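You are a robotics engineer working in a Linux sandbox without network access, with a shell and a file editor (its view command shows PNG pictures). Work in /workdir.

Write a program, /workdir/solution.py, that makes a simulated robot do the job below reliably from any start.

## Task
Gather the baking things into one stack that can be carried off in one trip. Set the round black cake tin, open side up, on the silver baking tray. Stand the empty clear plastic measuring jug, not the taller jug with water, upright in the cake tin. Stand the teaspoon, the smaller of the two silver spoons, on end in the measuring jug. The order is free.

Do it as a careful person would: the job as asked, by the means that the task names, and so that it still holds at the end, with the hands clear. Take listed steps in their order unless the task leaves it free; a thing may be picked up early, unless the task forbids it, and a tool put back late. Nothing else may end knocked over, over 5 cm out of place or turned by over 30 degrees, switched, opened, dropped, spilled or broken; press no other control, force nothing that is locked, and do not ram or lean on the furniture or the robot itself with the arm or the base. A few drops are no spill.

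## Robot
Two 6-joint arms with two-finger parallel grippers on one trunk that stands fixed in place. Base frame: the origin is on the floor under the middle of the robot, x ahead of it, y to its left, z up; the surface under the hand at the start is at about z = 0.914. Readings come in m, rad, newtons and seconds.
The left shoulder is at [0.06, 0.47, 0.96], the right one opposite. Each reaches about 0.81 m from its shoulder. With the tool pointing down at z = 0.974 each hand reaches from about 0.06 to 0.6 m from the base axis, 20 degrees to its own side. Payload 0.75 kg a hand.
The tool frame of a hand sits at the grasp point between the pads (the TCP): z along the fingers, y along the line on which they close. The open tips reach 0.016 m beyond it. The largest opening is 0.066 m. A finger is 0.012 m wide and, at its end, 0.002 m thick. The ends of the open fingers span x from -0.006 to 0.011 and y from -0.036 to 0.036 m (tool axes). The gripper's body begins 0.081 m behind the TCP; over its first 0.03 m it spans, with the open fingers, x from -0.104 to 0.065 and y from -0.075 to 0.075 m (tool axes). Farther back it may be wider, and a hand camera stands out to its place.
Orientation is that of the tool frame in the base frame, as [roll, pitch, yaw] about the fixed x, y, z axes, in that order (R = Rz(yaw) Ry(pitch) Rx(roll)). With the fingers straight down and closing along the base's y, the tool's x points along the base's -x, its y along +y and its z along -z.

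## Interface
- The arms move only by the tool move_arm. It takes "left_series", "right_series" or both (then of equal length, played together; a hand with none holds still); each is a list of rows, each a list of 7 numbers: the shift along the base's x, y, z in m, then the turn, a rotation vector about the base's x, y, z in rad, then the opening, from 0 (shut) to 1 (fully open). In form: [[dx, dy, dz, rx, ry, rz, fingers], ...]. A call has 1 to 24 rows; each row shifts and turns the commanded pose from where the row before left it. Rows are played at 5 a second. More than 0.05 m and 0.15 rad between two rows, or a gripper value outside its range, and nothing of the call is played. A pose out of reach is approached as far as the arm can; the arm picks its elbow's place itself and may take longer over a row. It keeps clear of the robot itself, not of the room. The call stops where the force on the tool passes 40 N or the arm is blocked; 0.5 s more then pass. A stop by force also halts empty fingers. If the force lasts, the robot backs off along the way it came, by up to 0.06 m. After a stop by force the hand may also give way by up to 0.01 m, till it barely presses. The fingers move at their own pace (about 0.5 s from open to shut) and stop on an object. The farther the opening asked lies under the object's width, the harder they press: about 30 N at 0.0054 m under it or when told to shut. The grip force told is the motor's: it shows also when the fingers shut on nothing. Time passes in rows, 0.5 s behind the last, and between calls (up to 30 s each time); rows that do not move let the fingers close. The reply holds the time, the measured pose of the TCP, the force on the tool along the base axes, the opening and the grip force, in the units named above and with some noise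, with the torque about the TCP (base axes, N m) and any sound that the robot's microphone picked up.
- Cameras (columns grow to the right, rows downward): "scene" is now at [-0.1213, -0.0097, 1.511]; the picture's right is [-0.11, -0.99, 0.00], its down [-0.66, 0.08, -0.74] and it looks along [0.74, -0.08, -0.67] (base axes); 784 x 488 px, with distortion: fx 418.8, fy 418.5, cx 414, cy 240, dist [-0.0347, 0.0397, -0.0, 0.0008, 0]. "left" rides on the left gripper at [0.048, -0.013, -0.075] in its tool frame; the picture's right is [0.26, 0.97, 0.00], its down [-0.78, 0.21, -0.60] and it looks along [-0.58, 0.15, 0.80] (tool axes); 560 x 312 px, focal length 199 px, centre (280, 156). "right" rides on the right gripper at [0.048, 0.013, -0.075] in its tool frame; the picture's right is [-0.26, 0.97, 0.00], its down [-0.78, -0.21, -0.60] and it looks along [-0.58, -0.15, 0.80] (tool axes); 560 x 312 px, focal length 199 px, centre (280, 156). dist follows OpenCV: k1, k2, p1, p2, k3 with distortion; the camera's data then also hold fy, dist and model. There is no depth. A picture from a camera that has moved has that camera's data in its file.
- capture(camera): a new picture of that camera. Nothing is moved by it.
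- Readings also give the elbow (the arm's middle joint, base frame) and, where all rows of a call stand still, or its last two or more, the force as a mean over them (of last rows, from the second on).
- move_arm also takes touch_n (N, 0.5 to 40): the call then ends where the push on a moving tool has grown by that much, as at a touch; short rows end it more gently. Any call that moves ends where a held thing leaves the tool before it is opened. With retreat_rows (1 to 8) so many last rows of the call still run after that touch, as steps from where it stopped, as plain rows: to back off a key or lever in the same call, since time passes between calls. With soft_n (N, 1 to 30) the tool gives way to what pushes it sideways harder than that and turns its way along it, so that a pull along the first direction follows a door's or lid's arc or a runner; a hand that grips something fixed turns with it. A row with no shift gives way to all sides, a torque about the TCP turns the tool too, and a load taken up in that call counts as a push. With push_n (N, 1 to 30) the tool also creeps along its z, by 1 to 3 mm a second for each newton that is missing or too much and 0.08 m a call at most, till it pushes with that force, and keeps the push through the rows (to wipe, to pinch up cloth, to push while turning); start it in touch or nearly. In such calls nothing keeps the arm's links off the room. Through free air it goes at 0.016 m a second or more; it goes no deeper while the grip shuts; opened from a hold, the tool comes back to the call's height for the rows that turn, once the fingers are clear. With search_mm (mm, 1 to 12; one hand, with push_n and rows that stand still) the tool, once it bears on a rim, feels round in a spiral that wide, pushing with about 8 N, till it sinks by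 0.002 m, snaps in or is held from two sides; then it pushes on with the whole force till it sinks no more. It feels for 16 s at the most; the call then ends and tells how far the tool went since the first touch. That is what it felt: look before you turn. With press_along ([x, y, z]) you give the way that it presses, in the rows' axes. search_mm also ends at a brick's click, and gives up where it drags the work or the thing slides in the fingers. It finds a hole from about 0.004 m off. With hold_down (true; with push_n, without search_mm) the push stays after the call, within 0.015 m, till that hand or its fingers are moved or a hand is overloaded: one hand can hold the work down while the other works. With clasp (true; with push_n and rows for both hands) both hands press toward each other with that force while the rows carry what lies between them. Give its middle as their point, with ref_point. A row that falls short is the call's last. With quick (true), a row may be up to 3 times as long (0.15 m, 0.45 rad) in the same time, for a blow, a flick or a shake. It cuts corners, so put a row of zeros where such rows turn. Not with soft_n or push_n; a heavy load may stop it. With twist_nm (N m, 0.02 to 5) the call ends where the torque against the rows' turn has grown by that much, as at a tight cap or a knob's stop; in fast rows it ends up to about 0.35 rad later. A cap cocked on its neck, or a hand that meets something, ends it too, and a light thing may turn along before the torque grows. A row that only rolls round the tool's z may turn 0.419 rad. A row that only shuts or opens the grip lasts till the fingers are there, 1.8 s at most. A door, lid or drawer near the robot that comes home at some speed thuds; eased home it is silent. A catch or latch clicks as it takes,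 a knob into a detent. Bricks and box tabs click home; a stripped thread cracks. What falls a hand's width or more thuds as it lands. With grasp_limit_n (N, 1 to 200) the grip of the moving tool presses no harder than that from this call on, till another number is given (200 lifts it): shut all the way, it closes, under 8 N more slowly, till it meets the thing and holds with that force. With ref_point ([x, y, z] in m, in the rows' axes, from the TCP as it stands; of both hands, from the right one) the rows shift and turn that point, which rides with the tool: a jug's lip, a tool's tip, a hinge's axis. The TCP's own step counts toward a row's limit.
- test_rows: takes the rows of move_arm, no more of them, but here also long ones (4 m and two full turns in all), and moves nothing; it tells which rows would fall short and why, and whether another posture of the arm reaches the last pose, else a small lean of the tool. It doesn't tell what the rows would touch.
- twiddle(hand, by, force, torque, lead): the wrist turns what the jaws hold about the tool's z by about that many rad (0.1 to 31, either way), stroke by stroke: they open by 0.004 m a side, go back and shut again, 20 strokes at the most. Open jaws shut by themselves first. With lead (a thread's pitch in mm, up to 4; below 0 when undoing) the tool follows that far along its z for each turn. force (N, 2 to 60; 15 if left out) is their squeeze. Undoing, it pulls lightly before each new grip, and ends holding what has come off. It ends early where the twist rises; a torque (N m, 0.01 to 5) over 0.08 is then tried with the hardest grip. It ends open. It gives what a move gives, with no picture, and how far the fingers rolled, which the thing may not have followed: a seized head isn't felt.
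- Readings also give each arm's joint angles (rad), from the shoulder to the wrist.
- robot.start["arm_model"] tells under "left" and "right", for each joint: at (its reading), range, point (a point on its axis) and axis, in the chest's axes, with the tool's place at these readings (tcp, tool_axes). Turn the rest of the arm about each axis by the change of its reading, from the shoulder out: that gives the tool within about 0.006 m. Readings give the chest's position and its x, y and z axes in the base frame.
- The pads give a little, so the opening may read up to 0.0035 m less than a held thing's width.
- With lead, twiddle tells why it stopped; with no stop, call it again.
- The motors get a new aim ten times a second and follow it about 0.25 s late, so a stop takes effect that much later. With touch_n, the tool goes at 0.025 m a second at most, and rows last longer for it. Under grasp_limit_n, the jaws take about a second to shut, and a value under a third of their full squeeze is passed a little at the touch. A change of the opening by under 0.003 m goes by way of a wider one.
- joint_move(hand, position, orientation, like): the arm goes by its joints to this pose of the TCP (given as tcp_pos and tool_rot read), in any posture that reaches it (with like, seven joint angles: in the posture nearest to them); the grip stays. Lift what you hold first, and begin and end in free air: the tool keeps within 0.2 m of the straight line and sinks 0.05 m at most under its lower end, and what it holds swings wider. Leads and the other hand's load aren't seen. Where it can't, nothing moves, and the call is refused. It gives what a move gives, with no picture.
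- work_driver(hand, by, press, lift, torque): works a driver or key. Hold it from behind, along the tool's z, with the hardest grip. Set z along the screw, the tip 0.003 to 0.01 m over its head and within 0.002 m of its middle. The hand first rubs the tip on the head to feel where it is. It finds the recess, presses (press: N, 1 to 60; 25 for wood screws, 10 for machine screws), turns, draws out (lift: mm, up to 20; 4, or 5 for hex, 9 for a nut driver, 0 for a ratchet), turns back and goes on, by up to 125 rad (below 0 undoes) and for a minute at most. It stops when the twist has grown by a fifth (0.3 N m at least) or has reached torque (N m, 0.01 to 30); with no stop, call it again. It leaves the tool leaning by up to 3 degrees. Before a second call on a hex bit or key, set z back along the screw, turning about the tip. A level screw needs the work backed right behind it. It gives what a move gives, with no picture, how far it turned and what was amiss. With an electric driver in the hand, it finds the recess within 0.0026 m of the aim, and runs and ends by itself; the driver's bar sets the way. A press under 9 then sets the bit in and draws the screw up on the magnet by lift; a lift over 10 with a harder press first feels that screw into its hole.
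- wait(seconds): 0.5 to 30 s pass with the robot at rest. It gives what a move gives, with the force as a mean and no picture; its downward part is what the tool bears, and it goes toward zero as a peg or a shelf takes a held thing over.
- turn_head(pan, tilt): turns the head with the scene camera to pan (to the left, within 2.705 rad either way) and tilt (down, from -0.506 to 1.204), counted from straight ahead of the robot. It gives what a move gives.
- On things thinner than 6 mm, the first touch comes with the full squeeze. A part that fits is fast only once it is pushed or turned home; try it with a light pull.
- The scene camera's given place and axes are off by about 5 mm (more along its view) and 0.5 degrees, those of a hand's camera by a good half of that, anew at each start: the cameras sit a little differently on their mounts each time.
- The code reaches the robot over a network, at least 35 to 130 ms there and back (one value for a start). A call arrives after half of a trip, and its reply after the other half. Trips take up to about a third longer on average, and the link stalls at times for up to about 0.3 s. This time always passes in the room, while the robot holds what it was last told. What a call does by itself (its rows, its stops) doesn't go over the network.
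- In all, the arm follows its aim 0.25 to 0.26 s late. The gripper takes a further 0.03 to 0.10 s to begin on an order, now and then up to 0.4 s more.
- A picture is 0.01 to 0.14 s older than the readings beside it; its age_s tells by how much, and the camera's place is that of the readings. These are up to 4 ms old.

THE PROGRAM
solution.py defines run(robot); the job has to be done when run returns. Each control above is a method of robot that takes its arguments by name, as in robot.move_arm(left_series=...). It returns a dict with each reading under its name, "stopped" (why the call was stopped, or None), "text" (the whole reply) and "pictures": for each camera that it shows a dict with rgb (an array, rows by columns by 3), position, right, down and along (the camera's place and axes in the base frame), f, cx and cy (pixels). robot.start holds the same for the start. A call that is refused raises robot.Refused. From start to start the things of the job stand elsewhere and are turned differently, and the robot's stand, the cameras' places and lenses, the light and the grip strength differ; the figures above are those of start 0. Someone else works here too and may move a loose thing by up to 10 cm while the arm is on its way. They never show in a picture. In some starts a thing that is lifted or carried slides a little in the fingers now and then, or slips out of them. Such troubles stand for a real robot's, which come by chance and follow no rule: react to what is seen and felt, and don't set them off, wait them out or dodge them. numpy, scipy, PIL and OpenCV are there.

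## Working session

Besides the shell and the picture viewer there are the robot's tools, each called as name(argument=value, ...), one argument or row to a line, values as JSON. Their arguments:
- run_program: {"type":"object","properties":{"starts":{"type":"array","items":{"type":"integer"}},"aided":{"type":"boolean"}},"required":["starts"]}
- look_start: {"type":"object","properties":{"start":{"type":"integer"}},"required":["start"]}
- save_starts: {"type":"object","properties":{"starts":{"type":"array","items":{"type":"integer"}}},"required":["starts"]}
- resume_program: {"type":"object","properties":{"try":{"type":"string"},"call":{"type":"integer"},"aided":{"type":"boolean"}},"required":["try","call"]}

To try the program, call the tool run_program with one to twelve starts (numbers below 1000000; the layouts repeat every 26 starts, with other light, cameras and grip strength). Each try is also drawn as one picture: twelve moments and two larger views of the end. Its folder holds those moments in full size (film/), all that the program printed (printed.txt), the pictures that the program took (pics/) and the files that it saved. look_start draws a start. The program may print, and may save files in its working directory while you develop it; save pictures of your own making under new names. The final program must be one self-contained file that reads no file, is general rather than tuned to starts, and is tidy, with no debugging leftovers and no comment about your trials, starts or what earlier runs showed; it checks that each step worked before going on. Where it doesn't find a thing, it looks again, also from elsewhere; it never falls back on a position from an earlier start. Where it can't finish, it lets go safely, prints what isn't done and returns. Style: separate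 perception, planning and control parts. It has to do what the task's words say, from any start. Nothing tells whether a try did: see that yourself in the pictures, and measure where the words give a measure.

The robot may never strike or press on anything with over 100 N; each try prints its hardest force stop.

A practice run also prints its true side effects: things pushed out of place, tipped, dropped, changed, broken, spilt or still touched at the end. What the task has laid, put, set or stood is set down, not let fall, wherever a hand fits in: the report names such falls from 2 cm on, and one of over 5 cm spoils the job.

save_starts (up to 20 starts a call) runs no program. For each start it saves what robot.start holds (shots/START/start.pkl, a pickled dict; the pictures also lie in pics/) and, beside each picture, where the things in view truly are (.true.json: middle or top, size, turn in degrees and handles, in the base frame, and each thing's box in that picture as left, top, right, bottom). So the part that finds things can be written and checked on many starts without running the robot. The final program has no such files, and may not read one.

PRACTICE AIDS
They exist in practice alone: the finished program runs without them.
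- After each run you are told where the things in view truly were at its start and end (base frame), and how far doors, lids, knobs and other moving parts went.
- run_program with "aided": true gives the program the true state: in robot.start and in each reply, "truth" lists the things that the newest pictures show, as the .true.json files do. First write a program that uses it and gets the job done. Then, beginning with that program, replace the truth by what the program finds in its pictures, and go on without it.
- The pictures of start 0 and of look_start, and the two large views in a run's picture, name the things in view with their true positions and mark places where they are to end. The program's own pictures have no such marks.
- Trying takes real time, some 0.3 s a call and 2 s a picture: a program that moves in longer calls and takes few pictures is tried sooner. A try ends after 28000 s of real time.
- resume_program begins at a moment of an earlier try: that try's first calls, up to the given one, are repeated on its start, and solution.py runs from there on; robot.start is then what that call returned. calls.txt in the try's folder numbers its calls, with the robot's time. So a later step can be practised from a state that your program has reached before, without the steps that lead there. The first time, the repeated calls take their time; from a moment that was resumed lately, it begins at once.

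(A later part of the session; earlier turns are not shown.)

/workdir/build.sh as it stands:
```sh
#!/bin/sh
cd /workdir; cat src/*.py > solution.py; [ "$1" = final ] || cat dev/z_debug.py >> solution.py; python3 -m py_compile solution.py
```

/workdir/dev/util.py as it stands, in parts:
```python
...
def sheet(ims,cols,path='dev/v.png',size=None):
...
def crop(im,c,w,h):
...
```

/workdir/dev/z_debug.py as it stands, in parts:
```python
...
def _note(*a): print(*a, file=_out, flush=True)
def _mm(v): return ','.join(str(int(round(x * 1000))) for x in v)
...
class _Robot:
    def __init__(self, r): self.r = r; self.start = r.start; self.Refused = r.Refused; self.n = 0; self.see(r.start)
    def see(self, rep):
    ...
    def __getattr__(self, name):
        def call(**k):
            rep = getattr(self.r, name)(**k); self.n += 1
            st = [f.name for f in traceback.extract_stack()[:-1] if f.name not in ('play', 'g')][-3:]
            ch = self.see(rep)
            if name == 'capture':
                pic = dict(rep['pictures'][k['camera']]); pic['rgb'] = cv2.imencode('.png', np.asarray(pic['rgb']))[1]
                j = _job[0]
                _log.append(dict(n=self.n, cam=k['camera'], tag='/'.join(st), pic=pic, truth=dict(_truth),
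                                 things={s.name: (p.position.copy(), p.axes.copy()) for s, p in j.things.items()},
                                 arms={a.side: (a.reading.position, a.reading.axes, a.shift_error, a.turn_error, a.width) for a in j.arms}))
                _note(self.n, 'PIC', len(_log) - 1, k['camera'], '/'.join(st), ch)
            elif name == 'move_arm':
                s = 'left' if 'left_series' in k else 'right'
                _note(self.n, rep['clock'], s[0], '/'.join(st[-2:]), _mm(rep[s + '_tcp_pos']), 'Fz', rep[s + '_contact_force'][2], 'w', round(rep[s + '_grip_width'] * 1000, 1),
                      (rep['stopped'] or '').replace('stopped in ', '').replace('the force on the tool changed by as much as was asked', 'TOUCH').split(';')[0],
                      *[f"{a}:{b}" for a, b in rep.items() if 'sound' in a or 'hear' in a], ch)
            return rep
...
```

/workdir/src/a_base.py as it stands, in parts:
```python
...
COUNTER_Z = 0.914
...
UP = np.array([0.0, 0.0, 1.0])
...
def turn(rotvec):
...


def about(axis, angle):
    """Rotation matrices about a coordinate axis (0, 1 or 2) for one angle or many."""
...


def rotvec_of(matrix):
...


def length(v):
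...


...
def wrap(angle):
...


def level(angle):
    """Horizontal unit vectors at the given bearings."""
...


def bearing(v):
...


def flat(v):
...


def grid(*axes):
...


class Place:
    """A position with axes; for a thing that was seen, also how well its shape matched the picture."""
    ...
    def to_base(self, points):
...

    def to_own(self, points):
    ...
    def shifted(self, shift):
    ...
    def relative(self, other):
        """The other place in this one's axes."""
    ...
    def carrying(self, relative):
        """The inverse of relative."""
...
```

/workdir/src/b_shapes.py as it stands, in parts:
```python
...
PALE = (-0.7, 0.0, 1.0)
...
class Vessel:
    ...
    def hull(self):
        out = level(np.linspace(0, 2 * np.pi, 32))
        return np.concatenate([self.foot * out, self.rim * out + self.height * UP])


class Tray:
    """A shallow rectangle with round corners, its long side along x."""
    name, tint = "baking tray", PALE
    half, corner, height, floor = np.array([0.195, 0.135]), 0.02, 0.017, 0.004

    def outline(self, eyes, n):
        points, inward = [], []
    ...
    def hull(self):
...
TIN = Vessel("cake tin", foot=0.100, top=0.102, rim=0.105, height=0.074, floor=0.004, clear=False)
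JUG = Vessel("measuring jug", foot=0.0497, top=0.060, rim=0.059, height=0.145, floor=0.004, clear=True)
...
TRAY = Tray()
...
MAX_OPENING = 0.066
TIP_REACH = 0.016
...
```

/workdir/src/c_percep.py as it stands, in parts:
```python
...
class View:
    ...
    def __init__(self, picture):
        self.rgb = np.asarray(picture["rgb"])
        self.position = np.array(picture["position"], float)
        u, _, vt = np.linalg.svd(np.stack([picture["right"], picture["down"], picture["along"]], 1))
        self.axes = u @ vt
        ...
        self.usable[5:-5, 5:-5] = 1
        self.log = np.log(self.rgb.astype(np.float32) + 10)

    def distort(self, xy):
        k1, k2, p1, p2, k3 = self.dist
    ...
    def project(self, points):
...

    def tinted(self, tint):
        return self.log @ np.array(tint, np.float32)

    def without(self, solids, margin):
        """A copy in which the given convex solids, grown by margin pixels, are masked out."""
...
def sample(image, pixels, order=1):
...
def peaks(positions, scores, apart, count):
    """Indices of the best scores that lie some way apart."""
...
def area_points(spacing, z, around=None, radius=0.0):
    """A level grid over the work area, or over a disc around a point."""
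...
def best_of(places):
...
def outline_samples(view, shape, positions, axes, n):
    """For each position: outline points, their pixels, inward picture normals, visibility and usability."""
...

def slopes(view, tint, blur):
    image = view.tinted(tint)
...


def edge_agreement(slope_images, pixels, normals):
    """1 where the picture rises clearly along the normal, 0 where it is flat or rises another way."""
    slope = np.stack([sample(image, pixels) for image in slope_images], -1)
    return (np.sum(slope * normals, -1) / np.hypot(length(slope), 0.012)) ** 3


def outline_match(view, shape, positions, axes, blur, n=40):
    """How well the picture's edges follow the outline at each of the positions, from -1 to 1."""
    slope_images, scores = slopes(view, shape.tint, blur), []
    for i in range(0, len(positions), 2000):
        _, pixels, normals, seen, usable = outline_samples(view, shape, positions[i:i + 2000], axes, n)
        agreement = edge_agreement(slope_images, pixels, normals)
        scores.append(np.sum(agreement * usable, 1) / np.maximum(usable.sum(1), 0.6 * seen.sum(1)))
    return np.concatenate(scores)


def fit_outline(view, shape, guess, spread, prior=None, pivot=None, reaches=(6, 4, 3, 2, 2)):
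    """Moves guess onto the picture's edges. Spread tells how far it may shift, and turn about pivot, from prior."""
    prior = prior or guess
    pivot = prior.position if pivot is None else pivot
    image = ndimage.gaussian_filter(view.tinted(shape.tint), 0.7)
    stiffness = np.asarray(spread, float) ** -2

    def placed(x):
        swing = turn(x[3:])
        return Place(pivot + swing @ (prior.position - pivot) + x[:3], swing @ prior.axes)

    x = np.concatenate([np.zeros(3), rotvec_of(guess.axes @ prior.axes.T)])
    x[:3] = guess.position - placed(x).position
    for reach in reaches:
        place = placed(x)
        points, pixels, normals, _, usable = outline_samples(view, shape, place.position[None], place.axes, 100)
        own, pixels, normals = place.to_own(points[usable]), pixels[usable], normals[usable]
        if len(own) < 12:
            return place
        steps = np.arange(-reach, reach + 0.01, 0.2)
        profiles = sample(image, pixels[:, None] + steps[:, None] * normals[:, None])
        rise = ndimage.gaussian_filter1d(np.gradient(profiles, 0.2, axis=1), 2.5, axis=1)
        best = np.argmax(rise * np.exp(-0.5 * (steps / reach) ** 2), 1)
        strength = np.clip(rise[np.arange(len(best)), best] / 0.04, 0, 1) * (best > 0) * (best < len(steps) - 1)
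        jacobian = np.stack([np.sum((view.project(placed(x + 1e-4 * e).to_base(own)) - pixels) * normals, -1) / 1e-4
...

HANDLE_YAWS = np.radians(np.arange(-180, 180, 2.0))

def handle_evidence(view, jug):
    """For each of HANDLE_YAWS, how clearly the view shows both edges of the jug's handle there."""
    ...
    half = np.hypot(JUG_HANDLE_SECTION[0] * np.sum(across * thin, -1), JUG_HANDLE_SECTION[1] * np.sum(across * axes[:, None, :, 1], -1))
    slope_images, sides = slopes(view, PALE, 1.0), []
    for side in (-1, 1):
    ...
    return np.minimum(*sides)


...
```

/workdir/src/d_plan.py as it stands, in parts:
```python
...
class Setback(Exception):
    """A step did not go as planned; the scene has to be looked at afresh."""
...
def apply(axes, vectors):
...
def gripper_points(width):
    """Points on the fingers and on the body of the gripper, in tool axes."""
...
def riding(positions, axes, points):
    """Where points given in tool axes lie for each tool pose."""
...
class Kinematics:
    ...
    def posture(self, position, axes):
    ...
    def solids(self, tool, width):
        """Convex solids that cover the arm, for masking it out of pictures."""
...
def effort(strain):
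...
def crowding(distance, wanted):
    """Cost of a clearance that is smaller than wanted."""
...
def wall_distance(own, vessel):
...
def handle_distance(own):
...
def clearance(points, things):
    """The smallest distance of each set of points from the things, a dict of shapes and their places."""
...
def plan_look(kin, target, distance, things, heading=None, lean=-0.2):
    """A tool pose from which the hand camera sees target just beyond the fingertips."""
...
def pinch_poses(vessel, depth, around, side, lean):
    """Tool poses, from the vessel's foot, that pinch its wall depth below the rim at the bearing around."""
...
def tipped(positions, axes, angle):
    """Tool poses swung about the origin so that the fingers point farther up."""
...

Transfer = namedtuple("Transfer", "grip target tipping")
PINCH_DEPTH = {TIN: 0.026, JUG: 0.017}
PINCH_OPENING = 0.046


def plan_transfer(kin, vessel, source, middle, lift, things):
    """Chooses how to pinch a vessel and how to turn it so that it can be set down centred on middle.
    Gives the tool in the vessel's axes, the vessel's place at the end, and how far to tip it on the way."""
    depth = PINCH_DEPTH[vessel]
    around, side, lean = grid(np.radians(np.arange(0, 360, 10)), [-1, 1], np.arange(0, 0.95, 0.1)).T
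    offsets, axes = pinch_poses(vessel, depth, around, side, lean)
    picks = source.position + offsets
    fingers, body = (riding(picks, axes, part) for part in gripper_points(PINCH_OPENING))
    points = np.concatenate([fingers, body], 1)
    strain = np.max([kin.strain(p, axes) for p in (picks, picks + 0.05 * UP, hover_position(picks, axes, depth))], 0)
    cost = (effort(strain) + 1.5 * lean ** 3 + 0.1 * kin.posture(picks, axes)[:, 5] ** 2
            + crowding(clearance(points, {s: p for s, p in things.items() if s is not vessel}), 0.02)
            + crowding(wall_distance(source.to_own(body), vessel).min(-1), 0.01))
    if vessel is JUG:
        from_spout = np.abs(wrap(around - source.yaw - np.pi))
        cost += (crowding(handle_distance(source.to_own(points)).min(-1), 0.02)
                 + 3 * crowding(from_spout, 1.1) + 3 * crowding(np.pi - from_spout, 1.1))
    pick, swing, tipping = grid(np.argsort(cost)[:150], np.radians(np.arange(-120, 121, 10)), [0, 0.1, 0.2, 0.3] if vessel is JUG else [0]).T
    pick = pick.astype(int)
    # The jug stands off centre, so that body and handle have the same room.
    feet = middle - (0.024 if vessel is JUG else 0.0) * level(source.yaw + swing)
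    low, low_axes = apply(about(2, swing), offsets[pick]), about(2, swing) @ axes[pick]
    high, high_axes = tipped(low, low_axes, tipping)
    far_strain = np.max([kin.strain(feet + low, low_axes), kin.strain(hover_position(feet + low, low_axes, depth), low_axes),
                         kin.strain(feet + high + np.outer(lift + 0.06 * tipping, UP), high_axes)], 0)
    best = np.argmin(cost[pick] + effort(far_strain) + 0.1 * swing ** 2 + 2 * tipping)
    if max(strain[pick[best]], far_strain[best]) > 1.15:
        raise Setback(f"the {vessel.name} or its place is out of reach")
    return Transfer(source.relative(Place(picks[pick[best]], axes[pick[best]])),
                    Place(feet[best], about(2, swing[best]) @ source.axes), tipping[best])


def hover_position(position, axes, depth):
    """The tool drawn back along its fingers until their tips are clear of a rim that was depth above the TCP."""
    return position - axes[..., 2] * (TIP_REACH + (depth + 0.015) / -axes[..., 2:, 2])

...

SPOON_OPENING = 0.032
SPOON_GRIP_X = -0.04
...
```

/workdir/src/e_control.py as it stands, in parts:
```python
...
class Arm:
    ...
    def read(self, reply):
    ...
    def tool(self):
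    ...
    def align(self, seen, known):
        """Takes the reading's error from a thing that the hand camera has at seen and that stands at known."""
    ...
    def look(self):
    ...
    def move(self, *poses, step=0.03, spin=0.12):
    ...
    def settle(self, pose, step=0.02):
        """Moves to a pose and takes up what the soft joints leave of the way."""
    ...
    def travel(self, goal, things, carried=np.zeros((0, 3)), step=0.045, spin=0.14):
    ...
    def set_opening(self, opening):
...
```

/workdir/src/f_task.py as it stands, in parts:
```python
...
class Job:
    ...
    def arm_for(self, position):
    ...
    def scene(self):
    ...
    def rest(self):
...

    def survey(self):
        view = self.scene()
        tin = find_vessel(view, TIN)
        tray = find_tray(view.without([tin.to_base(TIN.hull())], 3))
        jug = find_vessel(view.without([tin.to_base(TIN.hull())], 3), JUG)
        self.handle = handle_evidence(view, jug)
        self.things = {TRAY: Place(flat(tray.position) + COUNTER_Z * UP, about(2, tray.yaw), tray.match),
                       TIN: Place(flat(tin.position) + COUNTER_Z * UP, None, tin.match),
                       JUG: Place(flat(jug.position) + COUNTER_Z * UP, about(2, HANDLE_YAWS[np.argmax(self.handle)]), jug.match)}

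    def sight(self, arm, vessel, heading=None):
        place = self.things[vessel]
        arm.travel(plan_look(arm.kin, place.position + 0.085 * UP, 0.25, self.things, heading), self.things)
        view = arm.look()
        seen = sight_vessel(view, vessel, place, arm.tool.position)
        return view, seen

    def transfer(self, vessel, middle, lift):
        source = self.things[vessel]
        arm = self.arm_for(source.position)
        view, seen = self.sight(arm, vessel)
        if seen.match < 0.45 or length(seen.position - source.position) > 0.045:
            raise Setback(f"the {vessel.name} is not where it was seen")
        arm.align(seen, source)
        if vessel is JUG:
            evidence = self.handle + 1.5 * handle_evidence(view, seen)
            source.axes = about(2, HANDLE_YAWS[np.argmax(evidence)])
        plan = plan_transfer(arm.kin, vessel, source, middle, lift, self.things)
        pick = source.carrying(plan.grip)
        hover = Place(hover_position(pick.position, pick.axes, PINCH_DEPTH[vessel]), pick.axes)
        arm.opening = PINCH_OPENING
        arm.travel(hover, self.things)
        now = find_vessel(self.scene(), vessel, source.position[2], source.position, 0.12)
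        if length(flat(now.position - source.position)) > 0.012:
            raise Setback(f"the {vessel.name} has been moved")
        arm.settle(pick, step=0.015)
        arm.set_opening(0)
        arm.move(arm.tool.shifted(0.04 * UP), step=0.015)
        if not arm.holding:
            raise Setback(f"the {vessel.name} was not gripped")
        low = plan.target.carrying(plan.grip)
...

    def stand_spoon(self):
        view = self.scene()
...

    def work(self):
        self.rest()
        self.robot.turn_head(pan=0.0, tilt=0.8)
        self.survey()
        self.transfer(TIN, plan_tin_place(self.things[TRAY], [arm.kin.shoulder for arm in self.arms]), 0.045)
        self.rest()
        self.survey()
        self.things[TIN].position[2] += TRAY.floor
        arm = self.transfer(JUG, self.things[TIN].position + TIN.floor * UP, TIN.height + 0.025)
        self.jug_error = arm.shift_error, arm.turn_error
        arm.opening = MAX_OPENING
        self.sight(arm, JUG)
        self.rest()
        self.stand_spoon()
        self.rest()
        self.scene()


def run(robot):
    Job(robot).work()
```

View /workdir/dev/v.png

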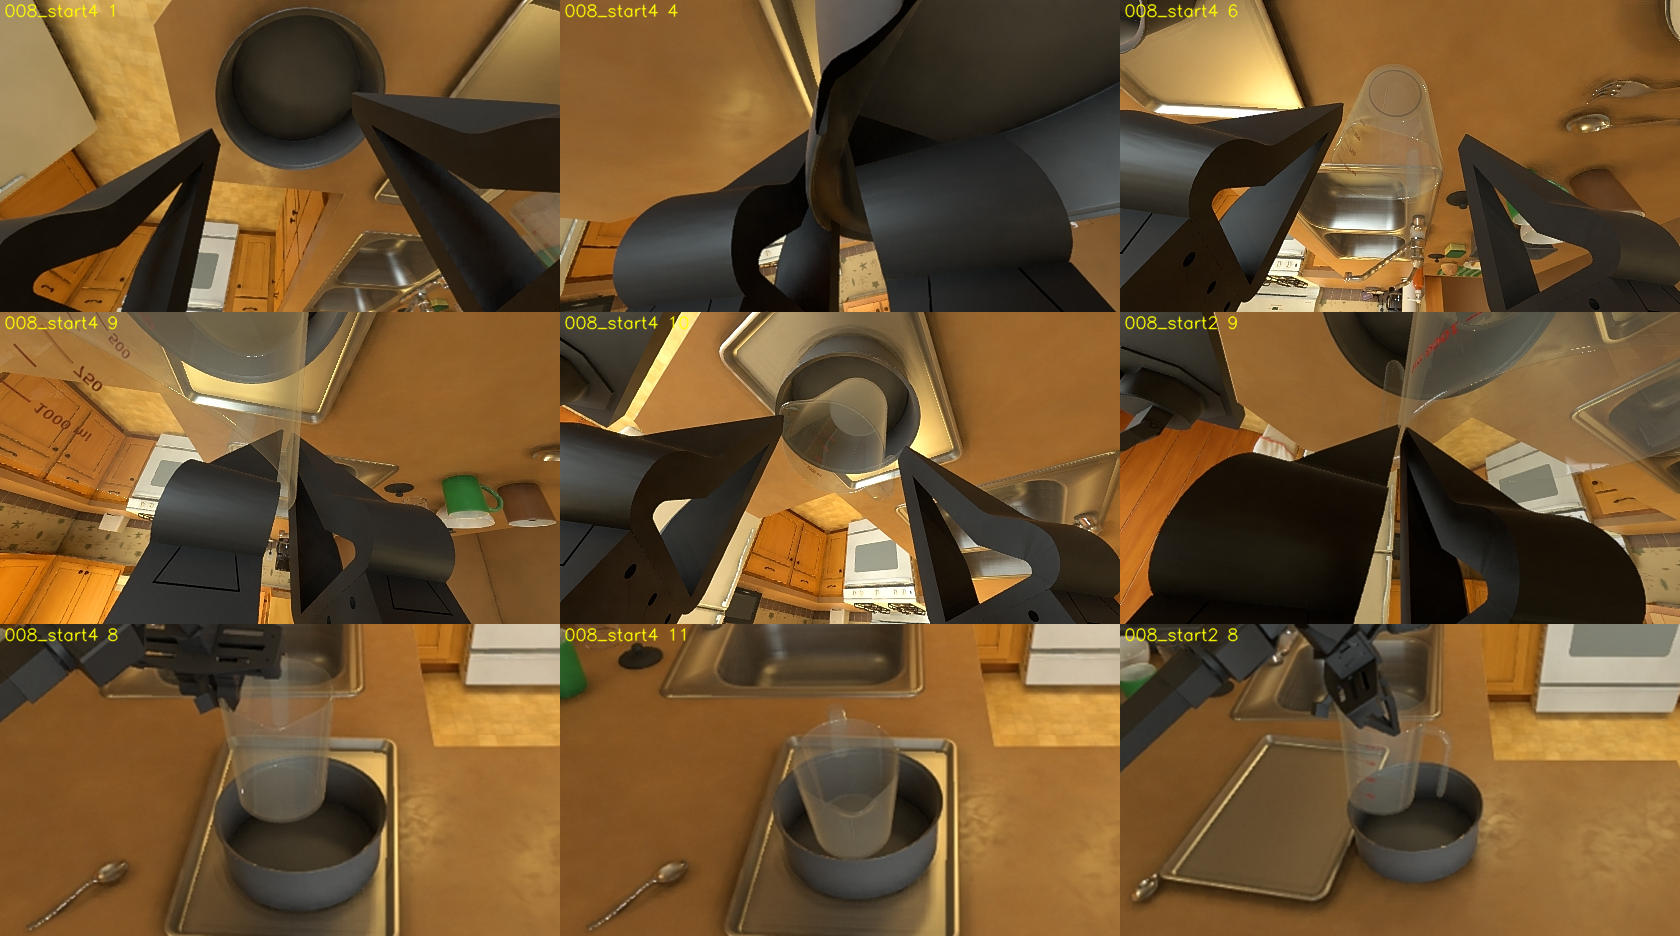

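```bash
cd /workdir && python3 - <<'E'
import re
p='src/c_percep.py';s=open(p).read()
a=s.index('def slopes(view'); b=s.index('HANDLE_YAWS =')
s=s[:a]+'''def edge_agreement(slope_images, pixels, normals):
    """1 where the picture rises clearly along the normal, 0 where it is flat or rises another way."""
    slope = np.stack([sample(image, pixels) for image in slope_images], -1)
    return (np.sum(slope * normals, -1) / np.hypot(length(slope), 0.012)) ** 3


def outline_match(view, shape, positions, axes, blur, n=40):
    """How well the picture's edges follow the outline at each of the positions, from -1 to 1."""
    scores = []
    for i in range(0, len(positions), 2000):
        _, pixels, normals, seen, usable = outline_samples(view, shape, positions[i:i + 2000], axes, n)
        agreement = edge_agreement(view.slopes(shape.tint, blur), pixels, normals)
        scores.append(np.sum(agreement * usable, 1) / np.maximum(usable.sum(1), 0.6 * seen.sum(1)))
    return np.concatenate(scores)


def nearest_edges(view, shape, place, reach):
    """Outline points, how fast each crosses its edge as it moves, that edge's distance in pixels and its strength."""
    points, pixels, normals, _, usable = outline_samples(view, shape, place.position[None], place.axes, 100)
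    points, pixels, normals = points[usable], pixels[usable], normals[usable]
    steps = np.arange(-reach, reach + 0.01, 0.2)
    probes = pixels[:, None] + steps[:, None] * normals[:, None]
    rise = sum(sample(image, probes) * normals[:, k, None] for k, image in enumerate(view.slopes(shape.tint, 0.8)))
    rise = ndimage.gaussian_filter1d(rise, 2.5, axis=1)
    best = np.argmax(rise * np.exp(-0.5 * (steps / reach) ** 2), 1)
    strength = np.clip(rise[np.arange(len(best)), best] / 0.03, 0, 1) * (best > 0) * (best < len(steps) - 1)
    rates = np.stack([np.sum((view.project(points + 1e-4 * e) - pixels) * normals, -1) / 1e-4 for e in np.eye(3)], 1)
    return points, rates, steps[best], strength


def fit_outline(views, shape, guess, spread, prior=None, pivot=None, reaches=(6, 4, 3, 2, 2)):
    """Moves guess onto the pictures' edges. Spread tells how far it may shift, and turn about pivot, from prior."""
    prior = prior or guess
    pivot = prior.position if pivot is None else pivot
    stiffness = np.asarray(spread, float) ** -2

    def placed(x):
        swing = turn(x[3:])
        return Place(pivot + swing @ (prior.position - pivot) + x[:3], swing @ prior.axes)

    x = np.concatenate([np.zeros(3), rotvec_of(guess.axes @ prior.axes.T)])
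    x[:3] = guess.position - placed(x).position
    for reach in reaches:
        points, rates, distance, strength = map(np.concatenate, zip(*(nearest_edges(v, shape, placed(x), reach) for v in views)))
        jacobian = np.hstack([rates, np.cross(points - pivot - x[:3], rates)])
        change = np.zeros(6)
        for tolerance in np.array([1.0, 0.6, 0.35, 0.3]) * reach:
            weight = 0.45 * strength / (1 + ((distance - jacobian @ change) / tolerance) ** 2) ** 2
            change = np.linalg.solve(jacobian.T @ (weight[:, None] * jacobian) + np.diag(stiffness),
                                     jacobian.T @ (weight * distance) - stiffness * x)
        x = x + change
    place = placed(x)
    place.match = np.mean([outline_match(view, shape, place.position[None], place.axes, 1.0, 100) for view in views])
    return place


STANDING = (0.05, 0.05, 0.0005, 0.002, 0.002, 0.3)


def find_vessel(view, vessel, z=COUNTER_Z, around=None, radius=0.0):
    """The best match for a vessel that stands upright at height z."""
    positions = area_points(0.01 if around is None else 0.006, z, around, radius)
    scores = outline_match(view, vessel, positions, np.eye(3), 1.8)
    fit = best_of(fit_outline([view], vessel, Place(positions[i]), STANDING) for i in peaks(positions, scores, 0.02, 5))
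    return Place(fit.position, match=fit.match)


def find_tray(view, around=None, radius=0.0):
    positions = area_points(0.016, COUNTER_Z, around, radius)
    yaws = np.radians(np.arange(-90, 90, 6))
    scores = np.array([outline_match(view, TRAY, positions, about(2, yaw), 3.0, 24) for yaw in yaws])
    guesses = [Place(positions[i], about(2, yaws[np.argmax(scores[:, i])])) for i in peaks(positions, scores.max(0), 0.02, 10)]
    fit = best_of(fit_outline([view], TRAY, guess, STANDING, reaches=(10, 7, 5, 3, 2, 2)) for guess in guesses)
    return Place(fit.position, about(2, fit.yaw), fit.match)


def find_from_hand(view, shape, expected, tcp):
    """Finds a thing in a hand camera's view, which may be off by a shift and by a turn about the TCP."""
    across = np.linalg.svd((expected.position + UP * shape.height / 2 - view.position)[None])[2][1:]
    steps = np.linspace(-0.045, 0.045, 19)
    positions = expected.position + grid(steps, steps) @ across
    scores = outline_match(view, shape, positions, expected.axes, 2.5)
    return best_of(fit_outline([view], shape, Place(positions[i], expected.axes), (0.012, 0.012, 0.008, 0.03, 0.03, 0.03),
                               expected, tcp, (12, 9, 6, 4, 3, 2, 2)) for i in peaks(positions, scores, 0.009, 8))


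def find_held(views, vessel, expected, tcp, play):
    """Finds a vessel that hangs from the TCP, up to about play metres sideways from where it is expected."""
    steps = np.linspace(-2.5, 2.5, 11) * play
    positions = expected.position + grid(steps, steps, np.arange(-0.042, 0.02, 0.006))
    scores = sum(outline_match(view, vessel, positions, expected.axes, 2.0) for view in views)
    return best_of(fit_outline(views, vessel, Place(positions[i], expected.axes), (play, play, 0.012, 0.07, 0.07, 0.05),
                               expected, tcp, (8, 6, 4, 3, 2, 2)) for i in peaks(positions, scores, 0.011, 8))


'''+s[b:]
s=s.replace('''    def tinted(self, tint):
        return self.log @ np.array(tint, np.float32)
''','''    def slopes(self, tint, blur):
        """The tinted picture's slopes to the right and downward."""
        if (tint, blur) not in self.known_slopes:
            image = self.log @ np.array(tint, np.float32)
            self.known_slopes[tint, blur] = [blur * ndimage.gaussian_filter(image, blur, order=o) for o in ((0, 1), (1, 0))]
        return self.known_slopes[tint, blur]
''').replace('''        self.log = np.log(self.rgb.astype(np.float32) + 10)
''','''        self.log = np.log(self.rgb.astype(np.float32) + 10)
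        self.known_slopes = {}
''').replace('slope_images, sides = slopes(view, PALE, 1.0), []','slope_images, sides = view.slopes(PALE, 1.0), []')
open(p,'w').write(s)

p='src/b_shapes.py';s=open(p).read()
s=s.replace('''        return np.concatenate([self.foot * out, self.rim * out + self.height * UP])
''','''        return np.concatenate([self.foot * out, self.rim * out + self.height * UP])

    def near_wall(self, eye):
        """The part of the wall that hides the inside from the eye, as flat pieces."""
        half = np.arccos(min(self.rim / length(flat(eye)), 1))
        out = level(bearing(eye) + np.linspace(-half, half, 13))
        edges = np.stack([self.foot * out, self.rim * out + self.height * UP], 1)
        return np.concatenate([edges[:-1], edges[1:]], 1)
''')
open(p,'w').write(s)

p='src/d_plan.py';s=open(p).read()
a=s.index('Transfer = namedtuple'); b=s.index('SPOON_OPENING =')
s=s[:a]+'''Transfer = namedtuple("Transfer", "grip target tipping")
PINCH_DEPTH = {TIN: 0.028, JUG: 0.021}
CARRY_HEIGHT = {TIN: 0.042, JUG: TIN.height + 0.03}


def seat(vessel, middle, yaw):
    """Where the foot goes for a place centred on middle: the jug's body and handle get the same room."""
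    return middle - (0.022 if vessel is JUG else 0.0) * level(yaw)


def drawn_back(position, axes, rise):
    """The tool drawn back along its fingers until it has risen by so much."""
    return position - axes[..., 2] * rise / np.maximum(-axes[..., 2:, 2], 0.6)


def plan_transfer(kin, vessel, source, middle, things):
    """Chooses how to pinch a vessel and how to turn it so that it can be set down centred on middle.
    Gives the tool in the vessel's axes, the vessel's place at the end, and how far to tip it on the way."""
    clear = PINCH_DEPTH[vessel] + TIP_REACH + 0.025
    around, side, lean = grid(np.radians(np.arange(-180, 180, 10)), [-1, 1], np.arange(0, 0.95, 0.1)).T
    offsets, own_axes = pinch_poses(vessel, PINCH_DEPTH[vessel], around, side, lean)
    picks, axes = source.to_base(offsets), source.axes @ own_axes
    fingers, body = (riding(picks, axes, part) for part in gripper_points(MAX_OPENING))
    points = np.concatenate([fingers, body], 1)
    strain = np.max([kin.strain(p, axes) for p in (picks, picks + 0.05 * UP, drawn_back(picks, axes, clear))], 0)
    cost = (effort(strain) + 1.5 * lean ** 3 + 0.1 * kin.posture(picks, axes)[:, 5] ** 2
            + crowding(clearance(points, {s: p for s, p in things.items() if s is not vessel}), 0.02)
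            + crowding(wall_distance(source.to_own(body), vessel).min(-1), 0.01))
    if vessel is JUG:
        cost += (crowding(handle_distance(source.to_own(points)).min(-1), 0.02)
                 + 3 * crowding(np.abs(around), 1.1) + 3 * crowding(np.pi - np.abs(around), 1.1))
    pick, swing, tipping = grid(np.argsort(cost)[:150], np.radians(np.arange(-120, 121, 10)), [0, 0.1, 0.2, 0.3] if vessel is JUG else [0]).T
    pick, yaw = pick.astype(int), source.yaw + swing
    feet = seat(vessel, middle, yaw)
    low, low_axes = apply(about(2, yaw), offsets[pick]), about(2, yaw) @ own_axes[pick]
    high, high_axes = tipped(low, low_axes, tipping)
    far_strain = np.max([kin.strain(feet + low, low_axes), kin.strain(drawn_back(feet + low, low_axes, clear), low_axes),
                         kin.strain(feet + high + np.outer(CARRY_HEIGHT[vessel] + 0.06 * tipping, UP), high_axes)], 0)
    best = np.argmin(cost[pick] + effort(far_strain) + 0.1 * swing ** 2 + 2 * tipping)
    if max(strain[pick[best]], far_strain[best]) > 1.15:
        raise Setback(f"the {vessel.name} or its place is out of reach")
    return Transfer(Place(offsets[pick[best]], own_axes[pick[best]]), Place(feet[best], about(2, yaw[best])), tipping[best])


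def plan_tin_place(tray, tin_shoulder, jug_shoulder):
    """In the tray's axes: its middle, or a little nearer along it where the arms would have to stretch."""
    stretch = max(length(flat(tray.position - tin_shoulder)) - 0.7, length(flat(tray.position - jug_shoulder)) - 0.62)
    return np.array([-np.sign(tray.axes[0, 0]) * np.clip(stretch, 0, 0.045), 0.0, TRAY.floor])


'''+s[b:]
open(p,'w').write(s)

p='src/f_task.py';s=open(p).read()
a=s.index('    def survey(self)'); b=s.index('    def stand_spoon')
s=s[:a]+'''    def survey(self):
        view = self.scene()
        tin = find_vessel(view, TIN)
        view = view.without([tin.to_base(TIN.hull())], 3)
        tray, jug = find_tray(view), find_vessel(view, JUG)
        jug.axes = about(2, HANDLE_YAWS[np.argmax(handle_evidence(view, jug))])
        self.things = {TRAY: tray, TIN: tin, JUG: jug}

    def hand_view(self, arm):
        other = self.other(arm)
        return arm.look().without(other.kin.solids(other.tool, other.width), 5)

    def other(self, arm):
        return self.arms[1 - self.arms.index(arm)]

    def sight(self, arm, shape):
        """A view from the arm's hand, with the arm's reading put right by a thing whose place is known."""
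        known, view = self.things[shape], self.hand_view(arm)
        seen = find_from_hand(view, shape, known, arm.tool.position)
        if seen.match < 0.4:
            return None
        arm.align(seen, known)
        camera = known.carrying(seen.relative(Place(view.position, view.axes)))
        view.position, view.axes = camera.position, camera.axes
        return view

    def watch_from_side(self, arm, target):
        heading = -1.3 * np.sign(arm.kin.shoulder[1])
        arm.opening = MAX_OPENING
        arm.travel(plan_look(arm.kin, target, 0.36, self.things, heading, 0.5), self.things)

    def transfer(self, vessel, support, spot):
        source = self.things[vessel]
        arm = self.arm_for(source.position)
        plan = plan_transfer(arm.kin, vessel, source, self.things[support].to_base(spot), self.things)
        pick = source.carrying(plan.grip)
        clear = PINCH_DEPTH[vessel] + TIP_REACH + 0.025
        arm.opening = MAX_OPENING
        arm.travel(Place(drawn_back(pick.position, pick.axes, clear + 0.02), pick.axes), self.things)
        self.sight(arm, vessel)
        now = find_vessel(self.scene(), vessel, source.position[2], source.position, 0.12)
        if length(flat(now.position - source.position)) > 0.008:
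            raise Setback(f"the {vessel.name} has been moved")
        arm.move(Place(drawn_back(pick.position, pick.axes, clear - 0.015), pick.axes), pick, step=0.015)
        arm.settle(pick, step=0.015)
        arm.set_opening(0)
        source = fit_outline([self.scene()], vessel, source, (0.006, 0.006, 0.001, 0.03, 0.03, 0.12), pivot=arm.tool.position, reaches=(8, 6, 4, 3, 2, 2))
        load = arm.tool.relative(source)
        arm.move(arm.tool.shifted(0.055 * UP), step=0.015)
        if not arm.holding:
            raise Setback(f"the {vessel.name} was not gripped")
        held = find_held([self.scene()], vessel, arm.tool.carrying(load), arm.tool.position, 0.002)
        grip = held.relative(arm.tool)
        low = plan.target.carrying(grip)
        offset, axes = tipped(low.position - plan.target.position, low.axes, plan.tipping)
        high = Place(plan.target.position + offset + (CARRY_HEIGHT[vessel] + 0.06 * plan.tipping) * UP, axes)
        way = length(flat(plan.target.position - source.position))
        s = np.clip(1 - 0.27 / way, 0, 1) if vessel is JUG else 0.0
        start = Place(held.position, about(2, held.yaw)).carrying(grip)
        via = Place(flat(start.position + s * (high.position - start.position)) + high.position[2] * UP,
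                    turn(s * rotvec_of(high.axes @ start.axes.T)) @ start.axes)
        arm.move(via, high)
        observer = self.other(arm)
        self.watch_from_side(observer, self.things[support].to_base(spot) + 0.06 * UP)
        for height in (0.02, -0.003):
            views = [view for view in (self.scene(), self.sight(observer, support)) if view]
            if support is TIN:
                tin = self.things[TIN]
                views = [view.without(tin.to_base(TIN.near_wall(tin.to_own(view.position))), 2) for view in views]
            held = find_held(views, vessel, arm.tool.carrying(grip.relative(Place(np.zeros(3)))), arm.tool.position, 0.012)
            if vessel is JUG:
                evidence = sum(handle_evidence(view, held) for view in views) - (wrap(HANDLE_YAWS - held.yaw) / 0.7) ** 2
                held.axes = held.axes @ about(2, HANDLE_YAWS[np.argmax(evidence)] - held.yaw)
            grip = held.relative(arm.tool)
            target = Place(seat(vessel, self.things[support].to_base(spot), held.yaw), about(2, held.yaw))
            low = target.carrying(grip)
            if height > 0 and vessel is JUG:
                arm.move(low.shifted((TIN.height + 0.005) * UP), step=0.015)
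            arm.settle(low.shifted(height * UP), step=0.012)
        arm.set_opening(0.03)
        arm.move(Place(drawn_back(arm.tool.position, arm.tool.axes, clear + 0.01), arm.tool.axes), step=0.015)
        self.things[vessel] = target
        return arm

'''+s[b:]
a=s.index('    def work(self)'); b=s.index('def run(')
s=s[:a]+'''    def work(self):
        self.robot.turn_head(pan=0.0, tilt=0.8)
        for vessel in (TIN, JUG):
            for _ in range(3):
                try:
                    self.rest()
                    self.survey()
                    if vessel is TIN:
                        self.transfer(TIN, TRAY, plan_tin_place(self.things[TRAY], *[self.arm_for(self.things[v].position).kin.shoulder for v in (TIN, JUG)]))
                    else:
                        self.things[TIN].position[2] += TRAY.floor
                        self.transfer(JUG, TIN, TIN.floor * UP)
                    break
                except Setback:
                    pass
        self.sight(self.arms[1], TIN)
        self.rest()
        self.scene()


'''+s[b:]
open(p,'w').write(s)

p='dev/z_debug.py';s=open(p).read()
s=s.replace("self.n = 0; self.see(r.start)","self.n = 0; self.see(r.start); self.cmd = {s: np.array(r.start[s + '_tcp_pos']) for s in ('left', 'right')}")
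s=s.replace("""                _note(self.n, rep['clock'], s[0], '/'.join(st[-2:]), _mm(rep[s + '_tcp_pos']), 'Fz',""","""                self.cmd[s] = self.cmd[s] + np.array(k[s + '_series'])[:, :3].sum(0)
                if rep['stopped']: self.cmd[s] = np.array(rep[s + '_tcp_pos'])
                _note(self.n, rep['clock'], s[0], '/'.join(st[-2:]), _mm(rep[s + '_tcp_pos']), 'off', _mm(rep[s + '_tcp_pos'] - self.cmd[s]), 'Fz',""")
open(p,'w').write(s)
E
./build.sh
```

```text
(no output)
```

run_program(
  starts=[2,4],
  aided=true,
)

```text
start 2: the program ran to its end; ended at 71 s after 40 calls; force stops 0; side effects: baking sheet was pushed out of place; picture: runs/009_start2/film.png
truly, at the start (base frame, m): cake tin middle [0.413, -0.307, 0.951], turned -86.0 degrees; baking tray middle [0.477, 0.056, 0.923], turned 5.0 degrees; measuring jug middle [0.556, 0.367, 0.986], turned -75.0 degrees; teaspoon middle [0.377, 0.424, 0.921], turned 143.0 degrees; measuring jug top [0.552, 0.381, 0.918], turned -75.0 degrees
truly, at the end (base frame, m): cake tin middle [0.555, -0.161, 0.966], turned -102.0 degrees; baking tray middle [0.508, -0.066, 0.923], turned 5.0 degrees; measuring jug middle [0.556, 0.367, 0.986], turned -75.0 degrees; teaspoon middle [0.377, 0.424, 0.921], turned 143.0 degrees; dinner plate middle [0.43, 0.745, 0.933], turned -73.0 degrees; dinner plate middle [0.43, 0.745, 0.926], turned -90.0 degrees

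start 4: the program ran to its end; ended at 123 s after 75 calls; force stops 1, the hardest at 40 N; side effects: none; picture: runs/009_start4/film.png
truly, at the start (base frame, m): cake tin middle [0.437, -0.299, 0.951], turned -148.0 degrees; baking tray middle [0.479, 0.065, 0.923], turned 177.0 degrees; measuring jug middle [0.652, 0.338, 0.986], turned 18.0 degrees; teaspoon middle [0.366, 0.328, 0.921], turned -44.0 degrees; measuring jug top [0.638, 0.333, 0.918], turned 18.0 degrees
truly, at the end (base frame, m): cake tin middle [0.479, 0.065, 0.955], turned -162.0 degrees; baking tray middle [0.479, 0.063, 0.923], turned 177.0 degrees; measuring jug middle [0.473, 0.065, 0.994], turned 13.0 degrees; teaspoon middle [0.366, 0.328, 0.921], turned -44.0 degrees; measuring jug top [0.459, 0.061, 0.926], turned 13.0 degrees; dinner plate middle [0.43, 0.695, 0.933], turned -73.0 degrees; dinner plate middle [0.43, 0.695, 0.926], turned -90.0 degrees
```

```bash
cd /workdir && cat runs/009_start4/out.txt | cut -c1-200 
```

```text
start {'tin': ('437,-299,951', -148.0), 'tray': ('479,65,923', 177.0), 'jug': ('652,338,986', 18.0), 'spoon': ('366,328,921', -44.0), 'jb': ('638,333,918', 18.0)}
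2 4.6 l travel/move 245,597,1214 off 4,3,4 Fz 13.5 w 65.8  
3 6.5 r travel/move 247,-596,1204 off 5,-2,-6 Fz -7.2 w 66.0  
4 PIC 0 scene work/survey/scene 
  = find_vessel cake tin <439,-311,914 y0 t0 m0.96>
  = find_tray  <479,58,914 y-3 t0 m0.98>
  = find_vessel measuring jug <642,328,914 y0 t0 m0.83>
  = handle_evidence  best 18 0.57
  = plan_transfer cake tin <23,-98,46 y-171 t157 m0.00> <479,58,918 y-10 t0 m0.00> 0.000
5 12.4 r travel/move 418,-416,1057 off -1,-1,2 Fz 6.2 w 66.0  
6 PIC 1 right sight/hand_view/look tin[447,-289,952 y-148 t0 f914]
  = find_from_hand cake tin <434,-290,916 y0 t1 m0.34>
7 PIC 2 scene work/transfer/scene tin[475,-263,951 y-150 t0 f914]
  = find_vessel cake tin <477,-275,914 y0 t0 m0.97>
SETBACK the cake tin has been moved
8 15.3 r travel/move 246,-595,1203 off 3,-2,-5 Fz -6.7 w 66.0  tin[506,-234,951 y-149 t0 f914]
9 PIC 3 scene work/survey/scene 
  = find_vessel cake tin <510,-245,914 y0 t0 m0.97>
  = find_tray  <479,58,914 y-3 t0 m0.98>
  = find_vessel measuring jug <642,328,914 y0 t0 m0.82>
  = handle_evidence  best 18 0.56
  = plan_transfer cake tin <23,-98,46 y-171 t157 m0.00> <479,58,918 y-10 t0 m0.00> 0.000
10 21.8 r travel/move 488,-351,1056 off -5,-1,1 Fz 6.9 w 66.0  
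11 PIC 4 right sight/hand_view/look 
  = find_from_hand cake tin <506,-231,908 y0 t0 m0.37>
12 PIC 5 scene work/transfer/scene 
  = find_vessel cake tin <509,-244,914 y0 t0 m0.97>
13 24.7 r transfer/move 534,-342,960 off -3,-1,1 Fz 6.7 w 66.0  
14 25.8 r settle/move 533,-342,957 off -2,0,-2 Fz 5.5 w 66.0  
15 27.0 r transfer/set_opening 532,-342,956 off -3,0,-3 Fz -0.2 w 2.8  tin[509,-245,952 y-150 t0 f914]
16 PIC 6 scene work/transfer/scene 
  = fit_outline cake tin <512,-255,915 y1 t2 m0.97>
17 28.8 r transfer/move 532,-343,986 off -3,-1,-28 Fz -12.8 w 2.6  tin[508,-247,979 y-150 t3 f934]
18 PIC 7 scene work/transfer/scene 
  = find_held cake tin <510,-259,943 y1 t2 m0.97>
19 32.6 r transfer/move 486,-31,1016 off -1,-1,-12 Fz -4.7 w 2.7  tin[480,71,1013 y-161 t0 f974]
20 36.5 l travel/move 414,266,1146 off -4,8,0 Fz -9.2 w 65.8  tin[481,72,1013 y-161 t0 f975]
21 PIC 8 scene work/transfer/scene 
22 PIC 9 left sight/hand_view/look 
  = find_from_hand baking tray <520,50,918 y-1 t2 m0.71>
  = find_held cake tin <470,66,984 y-9 t3 m0.74>
23 38.6 r settle/move 488,-30,967 off 0,0,0 Fz -10.4 w 2.6 row 4 (right hand): the force on the tool passed its limit at 40 N (the readings are from after the stop) tin[480,70,960 y-160 t3 f916]
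SETBACK stopped in row 4 (right hand): the force on the tool passed its limit at 40 N (the readings are from after the stop); the commanded pose is now the measured one
24 42.2 l travel/move 246,595,1213 off 0,9,2 Fz 11.6 w 65.8  tin[481,70,959 y-160 t2 f916]
25 46.7 r travel/move 248,-597,1220 off 7,-3,10 Fz 9.9 w 65.9  tin[495,38,955 y-161 t0 f918] tray[479,64,923 y177 t0 f914]
26 PIC 10 scene work/survey/scene 
  = find_vessel cake tin <500,31,914 y0 t0 m0.91>
  = find_tray  <479,57,914 y-3 t0 m0.97>
  = find_vessel measuring jug <642,328,914 y0 t0 m0.83>
  = handle_evidence  best 18 0.56
  = plan_transfer cake tin <-99,15,46 y80 t168 m0.00> <479,57,918 y0 t0 m0.00> 0.000
27 54.3 l travel/move 395,66,1047 off -7,11,0 Fz -9.4 w 65.8  
28 PIC 11 left sight/hand_view/look 
  = find_from_hand cake tin <498,18,918 y-0 t2 m0.51>
29 PIC 12 scene work/transfer/scene 
  = find_vessel cake tin <498,30,914 y0 t0 m0.86>
30 57.2 l transfer/move 401,35,967 off -6,9,4 Fz 6.1 w 65.8  
31 58.4 l settle/move 400,36,962 off -5,7,3 Fz 4.6 w 65.8  
32 59.6 l transfer/set_opening 402,37,962 off -4,8,3 Fz 1.0 w 3.5  tin[503,37,956 y-162 t0 f918] tray[479,63,923 y177 t0 f914]
33 PIC 13 scene work/transfer/scene 
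  = fit_outline cake tin <505,29,919 y-0 t3 m0.72>
34 61.4 l transfer/move 399,38,1007 off -7,10,-7 Fz -13.8 w 2.9  tin[500,37,992 y-164 t5 f942]
35 PIC 14 scene work/transfer/scene 
  = find_held cake tin <499,31,956 y-1 t2 m0.66>
36 62.9 l transfer/move 379,60,989 off -4,6,-26 Fz 0.6 w 2.9  tin[481,59,974 y-163 t5 f924]
37 67.0 r travel/move 417,-146,1148 off 2,-2,8 Fz -8.8 w 65.9  tin[480,60,975 y-163 t5 f925]
38 PIC 15 scene work/transfer/scene 
39 PIC 16 right sight/hand_view/look 
  = find_from_hand baking tray <482,63,896 y-2 t1 m0.69>
  = find_held cake tin <470,57,946 y-0 t6 m0.76>
40 69.2 l settle/move 384,63,976 off -6,7,-25 Fz -0.7 w 2.9  tin[485,61,965 y-163 t4 f916]
41 PIC 17 scene work/transfer/scene 
42 PIC 18 right sight/hand_view/look 
  = find_from_hand baking tray <465,51,927 y-3 t1 m0.70>
  = find_held cake tin <483,52,931 y0 t3 m0.92>
43 71.3 l settle/move 379,67,964 off -5,9,-21 Fz 0.7 w 2.7  tin[481,65,958 y-163 t1 f918]
44 72.3 l settle/move 378,67,964 off -5,10,-17 Fz -5.9 w 2.7  tin[480,66,957 y-162 t1 f918]
45 73.6 l transfer/set_opening 377,66,964 off -6,9,-17 Fz -3.9 w 29.7  tin[479,65,955 y-162 t0 f918]
46 75.6 l transfer/move 372,80,1040 off -7,5,-20 Fz -8.6 w 29.7  
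47 79.9 l travel/move 250,598,1233 off 1,9,3 Fz 10.8 w 65.6  
48 83.5 r travel/move 247,-596,1211 off 7,-3,10 Fz 10.6 w 65.9  
49 PIC 19 scene work/survey/scene 
  = find_vessel cake tin <484,59,914 y0 t0 m0.90>
  = find_tray  <479,56,914 y-3 t0 m0.97>
  = find_vessel measuring jug <642,328,914 y0 t0 m0.83>
  = handle_evidence  best 18 0.57
  = plan_transfer measuring jug <16,56,124 y173 t145 m0.00> <462,60,922 y-2 t0 m0.00> 0.000
50 89.1 l travel/move 575,383,1118 off -8,8,1 Fz -7.1 w 65.6  
51 PIC 20 left sight/hand_view/look 
  = find_from_hand measuring jug <654,327,928 y18 t4 m0.54>
52 PIC 21 scene work/transfer/scene 
  = find_vessel measuring jug <641,327,914 y0 t0 m0.80>
53 92.0 l transfer/move 641,389,1042 off -9,6,-3 Fz -5.7 w 65.6  
54 93.0 l settle/move 643,391,1046 off -7,5,-3 Fz -8.2 w 65.6  
55 94.3 l transfer/set_opening 644,392,1046 off -6,5,-2 Fz -0.1 w 4.4  jug[664,342,991 y31 t6 f912] jb[655,328,923]
56 PIC 22 scene work/transfer/scene jug[665,342,991 y31 t6 f912]
  = fit_outline measuring jug <656,321,920 y23 t5 m0.81>
57 96.1 l transfer/move 644,391,1099 off -6,5,-5 Fz -13.3 w 4.1  jug[668,342,1044 y34 t8 f962] jb[663,327,976]
58 PIC 23 scene work/transfer/scene 
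  = find_held measuring jug <659,317,976 y22 t8 m0.86>
59 99.6 l transfer/move 484,117,1142 off -2,3,-20 Fz -12.7 w 3.3  jug[491,79,1081 y12 t3 f1003] jb[479,78,1012]
60 103.5 r travel/move 422,-144,1154 off 2,-2,9 Fz -10.0 w 65.9  jug[490,79,1084 y12 t3 f1006] jb[479,78,1015]
61 PIC 24 scene work/transfer/scene 
62 PIC 25 right sight/hand_view/look 
  = find_from_hand cake tin <469,59,918 y1 t1 m0.92>
  = find_held measuring jug <484,70,1011 y-1 t2 m0.53>
  = handle_evidence  best 148 0.19
  = handle_evidence  best 12 0.60
63 105.5 l transfer/move 468,103,1137 off 0,4,-14 Fz 11.1 w 3.2  jug[474,65,1077 y12 t2 f1001] jb[461,63,1008]
64 107.5 l settle/move 465,102,1066 off -2,3,-20 Fz 5.7 w 3.2  jug[470,64,1005 y12 t2 f930] jb[456,64,937]
65 108.6 l settle/move 466,102,1069 off -3,3,-23 Fz 3.0 w 3.2  jug[472,64,1009 y12 t2 f934] jb[458,63,940]
66 PIC 26 scene work/transfer/scene jug[472,64,1010 y12 t2 f935] jb[458,63,941]
67 PIC 27 right sight/hand_view/look 
  = find_from_hand cake tin <484,59,918 y0 t0 m0.92>
  = find_held measuring jug <462,54,940 y12 t0 m0.49>
  = handle_evidence  best -136 0.13
  = handle_evidence  best 12 0.56
68 110.6 l settle/move 465,104,1055 off -5,3,-16 Fz 7.2 w 3.2  jug[471,65,996 y12 t1 f921] jb[458,63,927]
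69 111.6 l settle/move 465,104,1055 off -6,3,-9 Fz 9.5 w 3.2  jug[472,65,996 y12 t1 f921] jb[459,61,927]
70 112.6 l transfer/set_opening 465,104,1055 off -5,4,-9 Fz 5.1 w 30.4  jug[473,65,994 y13 t0 f922] jb[459,61,926]
71 114.7 l transfer/move 430,112,1115 off -1,3,-20 Fz -9.4 w 30.4  
72 PIC 28 right sight/hand_view/look 
  = find_from_hand cake tin <484,59,918 y0 t0 m0.93>
73 118.7 l travel/move 243,604,1234 off 0,12,4 Fz 12.3 w 65.9  
74 122.3 r travel/move 247,-593,1212 off 7,-1,11 Fz 8.7 w 65.9  
75 PIC 29 scene run/work/scene 
```

```bash
cd /workdir && cat runs/009_start2/out.txt | cut -c1-190 | sed -n '9,42p'; cat > dev/t9.py <<'E'
from dev.util import *
G=source(); ims=[]
for r,idx in (('009_start4',[4,9,20,25,27,28]),):
    L=load(r)
    for i in idx: ims.append(lab(L[i]['pic']['rgb'],f'{r} {i}'))
for r,idx in (('009_start4',[24,26,29]),):
    L=load(r)
    for i in idx:
        v=G['View'](L[i]['pic']); c=v.project(np.array([0.45,0.07,1.03]))
        ims.append(lab(cv2.resize(crop(v.rgb,c,373,208),(560,312),interpolation=cv2.INTER_CUBIC),f'{r} {i}'))
sheet(ims,3)
E
python3 -m dev.t9
```

```text
  = plan_transfer cake tin <23,-98,46 y-171 t157 m0.00> <469,54,918 y-10 t0 m0.00> 0.000
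5 11.5 r travel/move 386,-412,1058 off -1,-1,5 Fz 7.3 w 66.4  tin[413,-301,952 y-86 t0 f914]
6 PIC 1 right sight/hand_view/look tin[415,-272,951 y-87 t0 f914]
  = find_from_hand cake tin <409,-289,913 y0 t1 m0.42>
7 PIC 2 scene work/transfer/scene tin[416,-241,951 y-89 t0 f914]
  = find_vessel cake tin <408,-242,914 y0 t0 m0.98>
SETBACK the cake tin has been moved
8 14.4 r travel/move 247,-595,1199 off 5,-2,-6 Fz -9.5 w 66.4  tin[417,-224,951 y-89 t0 f914]
9 PIC 3 scene work/survey/scene 
  = find_vessel cake tin <408,-224,914 y0 t0 m0.98>
  = find_tray  <469,54,914 y4 t0 m0.97>
  = find_vessel measuring jug <542,375,914 y0 t0 m0.88>
  = handle_evidence  best -76 0.94
  = plan_transfer cake tin <23,-98,46 y-171 t157 m0.00> <469,54,918 y-10 t0 m0.00> 0.000
10 20.4 r travel/move 388,-332,1060 off -2,-3,5 Fz 7.4 w 66.4  
11 PIC 4 right sight/hand_view/look 
  = find_from_hand cake tin <412,-227,914 y-0 t1 m0.47>
12 PIC 5 scene work/transfer/scene 
  = find_vessel cake tin <409,-225,914 y0 t0 m0.98>
13 23.4 r transfer/move 433,-318,959 off -1,0,3 Fz 7.7 w 66.4  
14 24.6 r settle/move 433,-322,958 off -1,0,-1 Fz 2.7 w 66.4  
15 25.9 r transfer/set_opening 433,-322,958 off -1,0,-1 Fz 1.8 w 3.0  tin[419,-227,951 y-90 t0 f914]
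16 PIC 6 scene work/transfer/scene 
  = fit_outline cake tin <411,-228,913 y-1 t1 m0.97>
17 27.7 r transfer/move 431,-325,992 off -3,-3,-21 Fz -14.6 w 3.0  tin[417,-229,984 y-90 t3 f940]
18 PIC 7 scene work/transfer/scene 
  = find_held cake tin <411,-232,943 y-3 t2 m0.97>
19 31.1 r transfer/move 476,-40,1014 off -1,-1,-15 Fz -14.8 w 3.0  tin[476,56,1007 y-98 t2 f966]
20 35.0 l travel/move 406,260,1148 off -3,5,0 Fz -6.7 w 65.9  tin[476,57,1008 y-98 t2 f966]
21 PIC 8 scene work/transfer/scene 
22 PIC 9 left sight/hand_view/look 
  = find_from_hand baking tray <496,65,925 y8 t1 m0.78>
  = find_held cake tin <469,52,969 y-9 t3 m0.89>
23 37.1 r settle/move 476,-37,988 off -3,0,-9 Fz -0.4 w 3.0  tin[476,59,981 y-98 t1 f941]
```

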